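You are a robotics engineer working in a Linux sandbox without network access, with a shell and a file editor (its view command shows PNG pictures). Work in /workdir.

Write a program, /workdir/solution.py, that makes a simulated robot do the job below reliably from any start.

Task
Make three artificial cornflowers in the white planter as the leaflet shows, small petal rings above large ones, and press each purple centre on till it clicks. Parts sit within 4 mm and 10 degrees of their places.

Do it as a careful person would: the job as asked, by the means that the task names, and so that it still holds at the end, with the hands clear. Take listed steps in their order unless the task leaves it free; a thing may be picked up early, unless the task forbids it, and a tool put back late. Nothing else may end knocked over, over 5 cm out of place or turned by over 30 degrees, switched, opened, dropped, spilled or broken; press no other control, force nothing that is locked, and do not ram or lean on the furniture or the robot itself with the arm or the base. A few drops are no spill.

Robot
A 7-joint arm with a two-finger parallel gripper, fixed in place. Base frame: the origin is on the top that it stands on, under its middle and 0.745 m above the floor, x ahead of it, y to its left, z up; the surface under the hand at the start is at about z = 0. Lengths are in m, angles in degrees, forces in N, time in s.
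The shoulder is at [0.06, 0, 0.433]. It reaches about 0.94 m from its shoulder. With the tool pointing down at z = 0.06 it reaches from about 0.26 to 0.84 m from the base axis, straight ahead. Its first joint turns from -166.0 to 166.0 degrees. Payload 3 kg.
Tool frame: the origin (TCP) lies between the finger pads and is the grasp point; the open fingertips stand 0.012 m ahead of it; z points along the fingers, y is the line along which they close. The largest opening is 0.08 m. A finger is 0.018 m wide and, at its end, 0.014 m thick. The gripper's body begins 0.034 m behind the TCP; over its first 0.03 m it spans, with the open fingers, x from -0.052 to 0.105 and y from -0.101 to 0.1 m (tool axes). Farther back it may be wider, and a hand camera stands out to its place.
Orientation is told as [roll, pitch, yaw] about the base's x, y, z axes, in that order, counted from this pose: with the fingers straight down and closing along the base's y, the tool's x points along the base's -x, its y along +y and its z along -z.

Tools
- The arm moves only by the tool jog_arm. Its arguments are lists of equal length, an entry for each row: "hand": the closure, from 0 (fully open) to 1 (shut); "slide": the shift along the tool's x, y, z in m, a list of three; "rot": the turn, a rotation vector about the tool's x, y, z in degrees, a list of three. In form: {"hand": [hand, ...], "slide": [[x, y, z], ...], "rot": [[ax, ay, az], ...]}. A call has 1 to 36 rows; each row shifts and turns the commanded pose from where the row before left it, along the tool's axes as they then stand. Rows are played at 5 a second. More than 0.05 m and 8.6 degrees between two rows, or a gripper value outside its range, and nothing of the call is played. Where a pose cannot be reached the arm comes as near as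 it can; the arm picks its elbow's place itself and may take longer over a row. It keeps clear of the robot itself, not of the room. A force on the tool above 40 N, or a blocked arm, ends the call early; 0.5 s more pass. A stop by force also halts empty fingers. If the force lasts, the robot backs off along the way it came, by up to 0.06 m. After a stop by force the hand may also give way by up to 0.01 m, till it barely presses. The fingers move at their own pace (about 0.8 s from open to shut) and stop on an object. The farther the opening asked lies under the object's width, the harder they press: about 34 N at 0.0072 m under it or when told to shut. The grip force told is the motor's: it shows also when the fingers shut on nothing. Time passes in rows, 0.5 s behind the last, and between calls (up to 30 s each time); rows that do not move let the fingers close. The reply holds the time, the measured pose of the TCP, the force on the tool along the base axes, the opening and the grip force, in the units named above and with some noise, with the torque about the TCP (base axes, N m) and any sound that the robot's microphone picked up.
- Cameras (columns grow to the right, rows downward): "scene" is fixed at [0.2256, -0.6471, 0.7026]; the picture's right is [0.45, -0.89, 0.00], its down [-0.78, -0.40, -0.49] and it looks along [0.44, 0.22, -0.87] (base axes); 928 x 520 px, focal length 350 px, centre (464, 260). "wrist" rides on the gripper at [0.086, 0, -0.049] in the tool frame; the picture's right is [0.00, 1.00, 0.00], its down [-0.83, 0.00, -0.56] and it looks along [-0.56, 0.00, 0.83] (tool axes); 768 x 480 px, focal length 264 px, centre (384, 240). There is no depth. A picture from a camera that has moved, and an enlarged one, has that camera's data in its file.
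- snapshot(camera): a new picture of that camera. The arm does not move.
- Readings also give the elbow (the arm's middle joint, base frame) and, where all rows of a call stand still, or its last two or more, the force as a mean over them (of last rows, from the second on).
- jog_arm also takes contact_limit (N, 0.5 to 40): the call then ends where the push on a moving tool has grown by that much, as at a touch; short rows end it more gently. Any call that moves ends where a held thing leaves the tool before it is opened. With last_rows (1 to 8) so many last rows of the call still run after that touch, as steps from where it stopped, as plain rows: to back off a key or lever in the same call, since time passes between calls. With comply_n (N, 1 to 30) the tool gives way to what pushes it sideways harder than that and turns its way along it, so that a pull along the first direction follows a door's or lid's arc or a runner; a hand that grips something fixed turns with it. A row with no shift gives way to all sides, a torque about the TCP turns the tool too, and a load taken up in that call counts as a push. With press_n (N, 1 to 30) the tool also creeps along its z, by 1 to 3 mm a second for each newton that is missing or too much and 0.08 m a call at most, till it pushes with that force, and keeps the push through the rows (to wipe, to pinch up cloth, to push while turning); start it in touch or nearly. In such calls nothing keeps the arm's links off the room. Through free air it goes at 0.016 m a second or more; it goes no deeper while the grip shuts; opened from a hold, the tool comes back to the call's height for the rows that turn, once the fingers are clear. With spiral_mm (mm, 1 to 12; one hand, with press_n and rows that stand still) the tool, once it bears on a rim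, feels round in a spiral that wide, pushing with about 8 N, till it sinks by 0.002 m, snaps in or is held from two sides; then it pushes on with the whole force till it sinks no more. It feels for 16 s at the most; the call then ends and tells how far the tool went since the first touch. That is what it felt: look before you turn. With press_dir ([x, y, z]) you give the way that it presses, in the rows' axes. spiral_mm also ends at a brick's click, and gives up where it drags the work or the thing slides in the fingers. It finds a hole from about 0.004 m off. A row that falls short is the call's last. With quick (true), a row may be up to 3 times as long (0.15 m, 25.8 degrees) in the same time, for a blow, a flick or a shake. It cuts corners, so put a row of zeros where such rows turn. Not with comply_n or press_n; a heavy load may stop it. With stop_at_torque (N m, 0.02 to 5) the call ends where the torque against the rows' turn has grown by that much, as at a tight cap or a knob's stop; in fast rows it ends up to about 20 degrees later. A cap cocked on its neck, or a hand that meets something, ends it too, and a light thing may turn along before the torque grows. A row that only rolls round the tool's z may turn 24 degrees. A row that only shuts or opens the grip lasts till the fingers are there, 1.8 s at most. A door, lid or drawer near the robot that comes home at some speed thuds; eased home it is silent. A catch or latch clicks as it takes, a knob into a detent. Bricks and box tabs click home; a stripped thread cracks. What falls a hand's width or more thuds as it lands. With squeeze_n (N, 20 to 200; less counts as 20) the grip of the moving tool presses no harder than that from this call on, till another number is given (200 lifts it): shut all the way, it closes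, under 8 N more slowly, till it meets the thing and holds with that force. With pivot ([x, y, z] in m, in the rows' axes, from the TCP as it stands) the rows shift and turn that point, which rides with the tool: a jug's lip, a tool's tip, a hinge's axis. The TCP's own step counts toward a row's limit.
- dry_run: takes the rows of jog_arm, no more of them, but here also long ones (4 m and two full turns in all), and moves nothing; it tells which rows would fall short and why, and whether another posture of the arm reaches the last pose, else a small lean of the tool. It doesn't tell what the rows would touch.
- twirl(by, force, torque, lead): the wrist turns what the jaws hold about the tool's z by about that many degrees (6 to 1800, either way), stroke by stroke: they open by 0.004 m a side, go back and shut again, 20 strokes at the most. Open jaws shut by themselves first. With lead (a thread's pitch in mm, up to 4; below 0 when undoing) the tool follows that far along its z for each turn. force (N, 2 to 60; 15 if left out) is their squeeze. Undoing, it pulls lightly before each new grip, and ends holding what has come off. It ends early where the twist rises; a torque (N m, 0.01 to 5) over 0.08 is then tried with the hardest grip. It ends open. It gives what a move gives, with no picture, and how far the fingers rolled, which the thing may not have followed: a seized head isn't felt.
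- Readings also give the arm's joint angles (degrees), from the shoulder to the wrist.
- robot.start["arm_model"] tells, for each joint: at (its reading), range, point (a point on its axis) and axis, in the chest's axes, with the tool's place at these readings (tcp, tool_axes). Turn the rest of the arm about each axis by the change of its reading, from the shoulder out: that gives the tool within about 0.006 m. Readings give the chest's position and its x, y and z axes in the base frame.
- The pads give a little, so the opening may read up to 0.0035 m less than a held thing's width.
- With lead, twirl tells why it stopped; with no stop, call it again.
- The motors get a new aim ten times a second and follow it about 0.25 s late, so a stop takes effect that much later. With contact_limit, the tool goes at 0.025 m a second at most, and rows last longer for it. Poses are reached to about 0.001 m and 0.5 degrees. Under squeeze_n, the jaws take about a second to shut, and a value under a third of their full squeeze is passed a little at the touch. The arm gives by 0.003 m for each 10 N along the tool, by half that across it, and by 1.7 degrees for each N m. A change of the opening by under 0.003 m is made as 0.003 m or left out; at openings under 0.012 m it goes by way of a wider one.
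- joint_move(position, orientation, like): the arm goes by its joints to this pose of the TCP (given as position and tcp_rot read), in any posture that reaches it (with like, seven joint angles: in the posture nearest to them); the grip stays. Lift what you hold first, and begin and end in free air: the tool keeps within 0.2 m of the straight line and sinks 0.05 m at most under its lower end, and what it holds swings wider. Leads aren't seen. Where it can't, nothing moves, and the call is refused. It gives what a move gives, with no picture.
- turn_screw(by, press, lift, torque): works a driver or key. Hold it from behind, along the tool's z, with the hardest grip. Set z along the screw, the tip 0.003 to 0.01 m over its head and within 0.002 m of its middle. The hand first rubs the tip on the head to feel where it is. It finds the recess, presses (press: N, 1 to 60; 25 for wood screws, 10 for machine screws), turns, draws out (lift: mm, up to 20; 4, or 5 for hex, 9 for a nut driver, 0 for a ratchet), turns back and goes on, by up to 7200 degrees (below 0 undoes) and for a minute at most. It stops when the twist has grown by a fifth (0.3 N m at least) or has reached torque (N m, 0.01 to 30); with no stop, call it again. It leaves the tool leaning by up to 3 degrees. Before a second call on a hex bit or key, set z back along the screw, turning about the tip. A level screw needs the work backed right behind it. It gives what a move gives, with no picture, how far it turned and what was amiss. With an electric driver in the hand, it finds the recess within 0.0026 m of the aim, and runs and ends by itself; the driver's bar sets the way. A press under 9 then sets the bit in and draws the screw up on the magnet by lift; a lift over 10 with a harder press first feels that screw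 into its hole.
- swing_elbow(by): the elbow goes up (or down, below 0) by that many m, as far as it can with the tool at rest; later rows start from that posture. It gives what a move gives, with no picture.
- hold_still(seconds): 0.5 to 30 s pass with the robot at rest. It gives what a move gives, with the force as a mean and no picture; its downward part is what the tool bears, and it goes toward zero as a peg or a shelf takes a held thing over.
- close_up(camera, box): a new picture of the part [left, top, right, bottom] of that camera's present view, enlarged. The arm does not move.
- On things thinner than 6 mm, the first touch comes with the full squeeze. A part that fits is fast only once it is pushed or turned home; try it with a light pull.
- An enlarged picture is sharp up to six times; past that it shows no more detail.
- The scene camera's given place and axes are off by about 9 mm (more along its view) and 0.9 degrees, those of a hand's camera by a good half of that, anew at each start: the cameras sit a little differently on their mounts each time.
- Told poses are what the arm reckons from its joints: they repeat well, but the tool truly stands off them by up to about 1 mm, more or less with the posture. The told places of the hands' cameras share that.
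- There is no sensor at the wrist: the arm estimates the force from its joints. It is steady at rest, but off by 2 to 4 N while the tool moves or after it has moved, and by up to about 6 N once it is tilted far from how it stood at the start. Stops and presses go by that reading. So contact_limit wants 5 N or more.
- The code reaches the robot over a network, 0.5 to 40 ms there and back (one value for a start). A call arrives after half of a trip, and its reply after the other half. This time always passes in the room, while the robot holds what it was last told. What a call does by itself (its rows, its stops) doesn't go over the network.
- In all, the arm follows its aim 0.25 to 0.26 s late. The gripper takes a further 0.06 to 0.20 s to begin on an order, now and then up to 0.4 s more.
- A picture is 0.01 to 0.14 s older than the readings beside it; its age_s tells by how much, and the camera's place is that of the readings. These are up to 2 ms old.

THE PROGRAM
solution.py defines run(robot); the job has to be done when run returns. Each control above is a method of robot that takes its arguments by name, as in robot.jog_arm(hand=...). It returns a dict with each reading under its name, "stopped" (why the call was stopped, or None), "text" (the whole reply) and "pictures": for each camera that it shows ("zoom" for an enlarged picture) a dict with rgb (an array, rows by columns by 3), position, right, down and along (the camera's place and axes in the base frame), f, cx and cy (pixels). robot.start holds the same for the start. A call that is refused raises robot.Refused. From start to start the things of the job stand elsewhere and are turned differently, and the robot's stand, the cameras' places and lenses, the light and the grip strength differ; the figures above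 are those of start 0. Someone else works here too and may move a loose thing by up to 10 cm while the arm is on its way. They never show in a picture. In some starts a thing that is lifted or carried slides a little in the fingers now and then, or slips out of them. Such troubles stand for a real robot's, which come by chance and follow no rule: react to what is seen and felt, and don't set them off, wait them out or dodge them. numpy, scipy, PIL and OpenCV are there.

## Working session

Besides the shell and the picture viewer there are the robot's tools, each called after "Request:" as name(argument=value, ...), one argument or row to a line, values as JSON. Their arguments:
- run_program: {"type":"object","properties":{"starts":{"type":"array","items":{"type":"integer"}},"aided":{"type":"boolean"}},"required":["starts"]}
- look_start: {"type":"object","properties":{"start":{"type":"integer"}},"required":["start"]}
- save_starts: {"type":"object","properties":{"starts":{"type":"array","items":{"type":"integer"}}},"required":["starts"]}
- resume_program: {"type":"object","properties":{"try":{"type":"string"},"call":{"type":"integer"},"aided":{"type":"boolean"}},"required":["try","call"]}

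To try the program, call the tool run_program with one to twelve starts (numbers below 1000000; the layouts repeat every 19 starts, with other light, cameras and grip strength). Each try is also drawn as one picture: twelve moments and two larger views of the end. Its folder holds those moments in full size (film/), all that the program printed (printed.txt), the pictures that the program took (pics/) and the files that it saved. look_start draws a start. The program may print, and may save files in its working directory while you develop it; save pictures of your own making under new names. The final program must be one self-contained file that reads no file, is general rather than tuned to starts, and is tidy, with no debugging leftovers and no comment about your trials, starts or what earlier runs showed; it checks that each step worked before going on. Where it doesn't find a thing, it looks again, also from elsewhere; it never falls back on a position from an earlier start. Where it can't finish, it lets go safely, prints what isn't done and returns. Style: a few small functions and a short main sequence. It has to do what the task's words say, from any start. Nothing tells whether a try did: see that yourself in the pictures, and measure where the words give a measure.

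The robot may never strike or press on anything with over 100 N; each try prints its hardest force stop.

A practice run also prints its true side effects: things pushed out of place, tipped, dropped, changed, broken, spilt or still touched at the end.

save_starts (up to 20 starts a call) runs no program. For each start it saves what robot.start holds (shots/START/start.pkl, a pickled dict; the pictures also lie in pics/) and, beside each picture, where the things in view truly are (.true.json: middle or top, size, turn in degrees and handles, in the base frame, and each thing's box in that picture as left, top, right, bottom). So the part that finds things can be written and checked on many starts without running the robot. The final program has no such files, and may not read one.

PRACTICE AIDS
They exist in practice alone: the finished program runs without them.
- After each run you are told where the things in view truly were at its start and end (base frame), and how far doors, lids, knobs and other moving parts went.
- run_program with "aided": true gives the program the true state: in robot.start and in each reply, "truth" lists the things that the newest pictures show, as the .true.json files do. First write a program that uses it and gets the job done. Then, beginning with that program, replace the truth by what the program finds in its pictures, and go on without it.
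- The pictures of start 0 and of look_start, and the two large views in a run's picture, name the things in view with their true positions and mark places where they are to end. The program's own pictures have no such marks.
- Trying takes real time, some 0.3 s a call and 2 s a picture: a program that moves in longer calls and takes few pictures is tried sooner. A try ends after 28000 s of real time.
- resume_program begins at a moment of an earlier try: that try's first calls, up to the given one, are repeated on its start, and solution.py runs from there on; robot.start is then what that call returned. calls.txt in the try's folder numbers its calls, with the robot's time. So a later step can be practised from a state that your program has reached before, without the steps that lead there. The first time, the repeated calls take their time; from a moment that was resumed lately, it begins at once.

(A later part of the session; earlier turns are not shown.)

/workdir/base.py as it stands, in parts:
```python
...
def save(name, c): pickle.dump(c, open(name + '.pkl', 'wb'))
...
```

View /tmp/ends039.png

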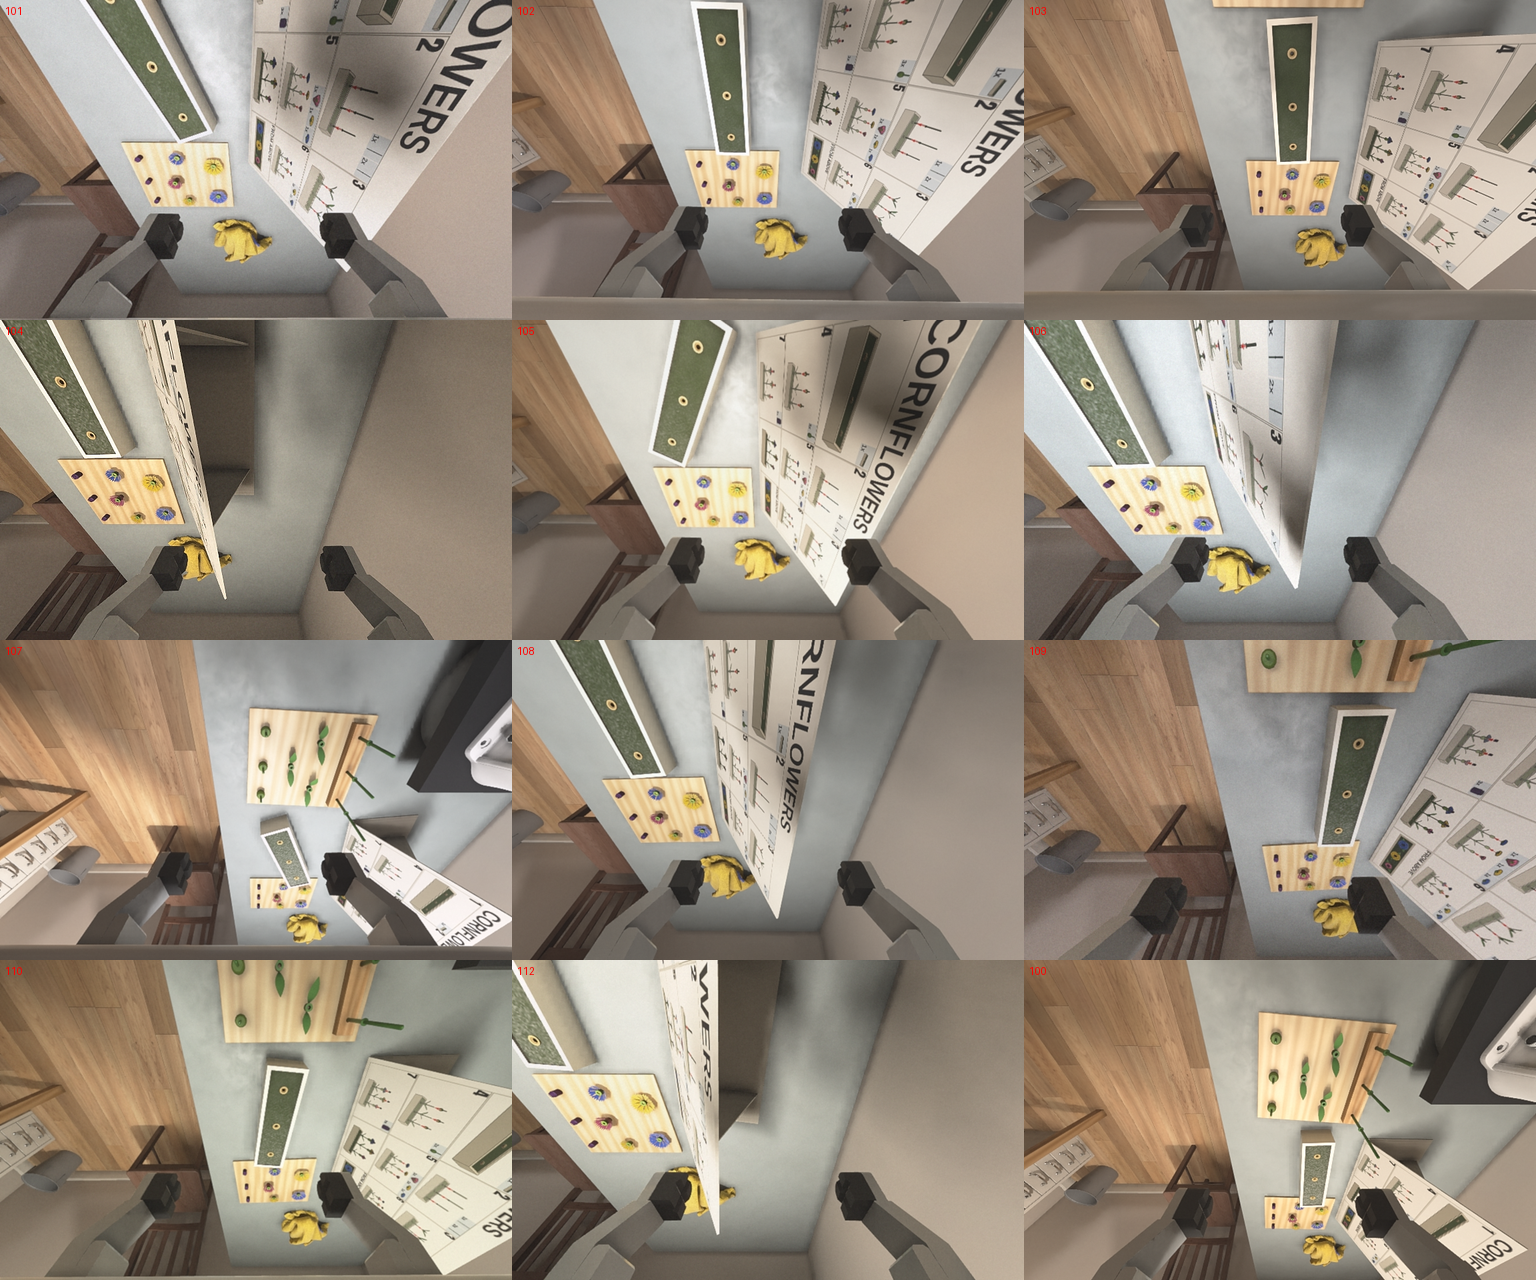

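```bash
cd /workdir && python3 -c "
from PIL import Image, ImageDraw
ds=['101','102','103','104','105','106','107','108','109','110','112','100']
out=Image.new('RGB',(1920,1600))
for i,s in enumerate(ds):
    f=Image.open(f'runs/039_start{s}/film.png').convert('RGB').crop((640,600,1280,1000))
    ImageDraw.Draw(f).text((5,5),s,fill=(255,0,0))
    out.paste(f,((i%3)*640,(i//3)*400))
out.save('/tmp/ends039b.png')
"; ls runs/039_start110/pics | tail -5
```

```text
992_zoom.png
995_zoom.json
995_zoom.png
997_zoom.json
997_zoom.png
```

View /tmp/ends039b.png

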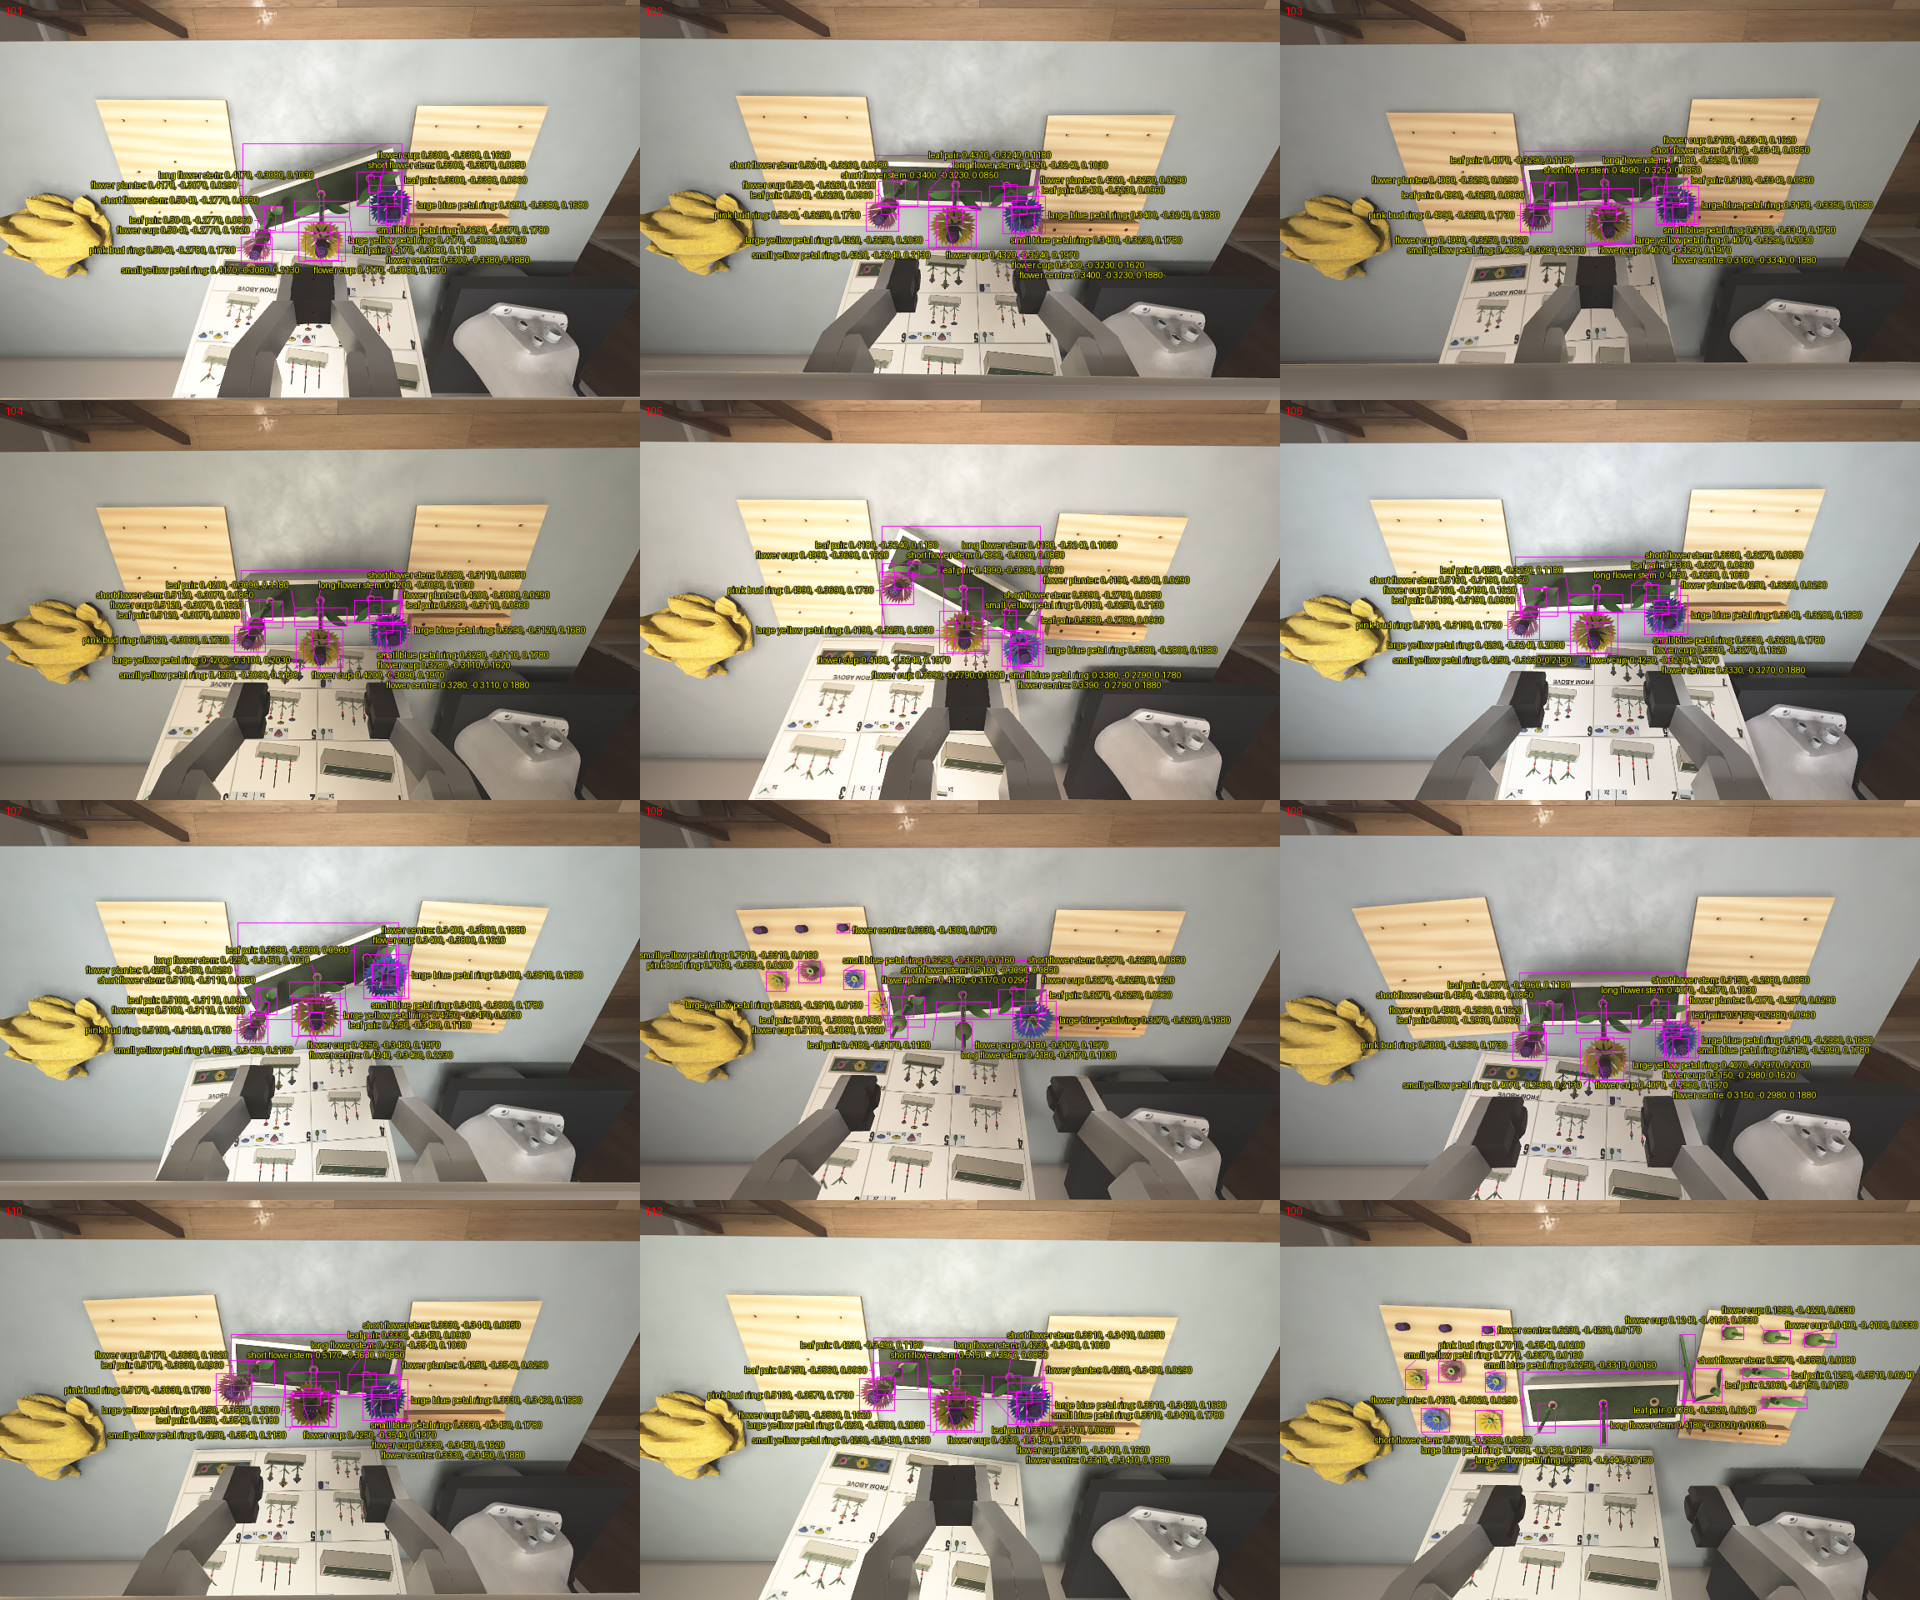

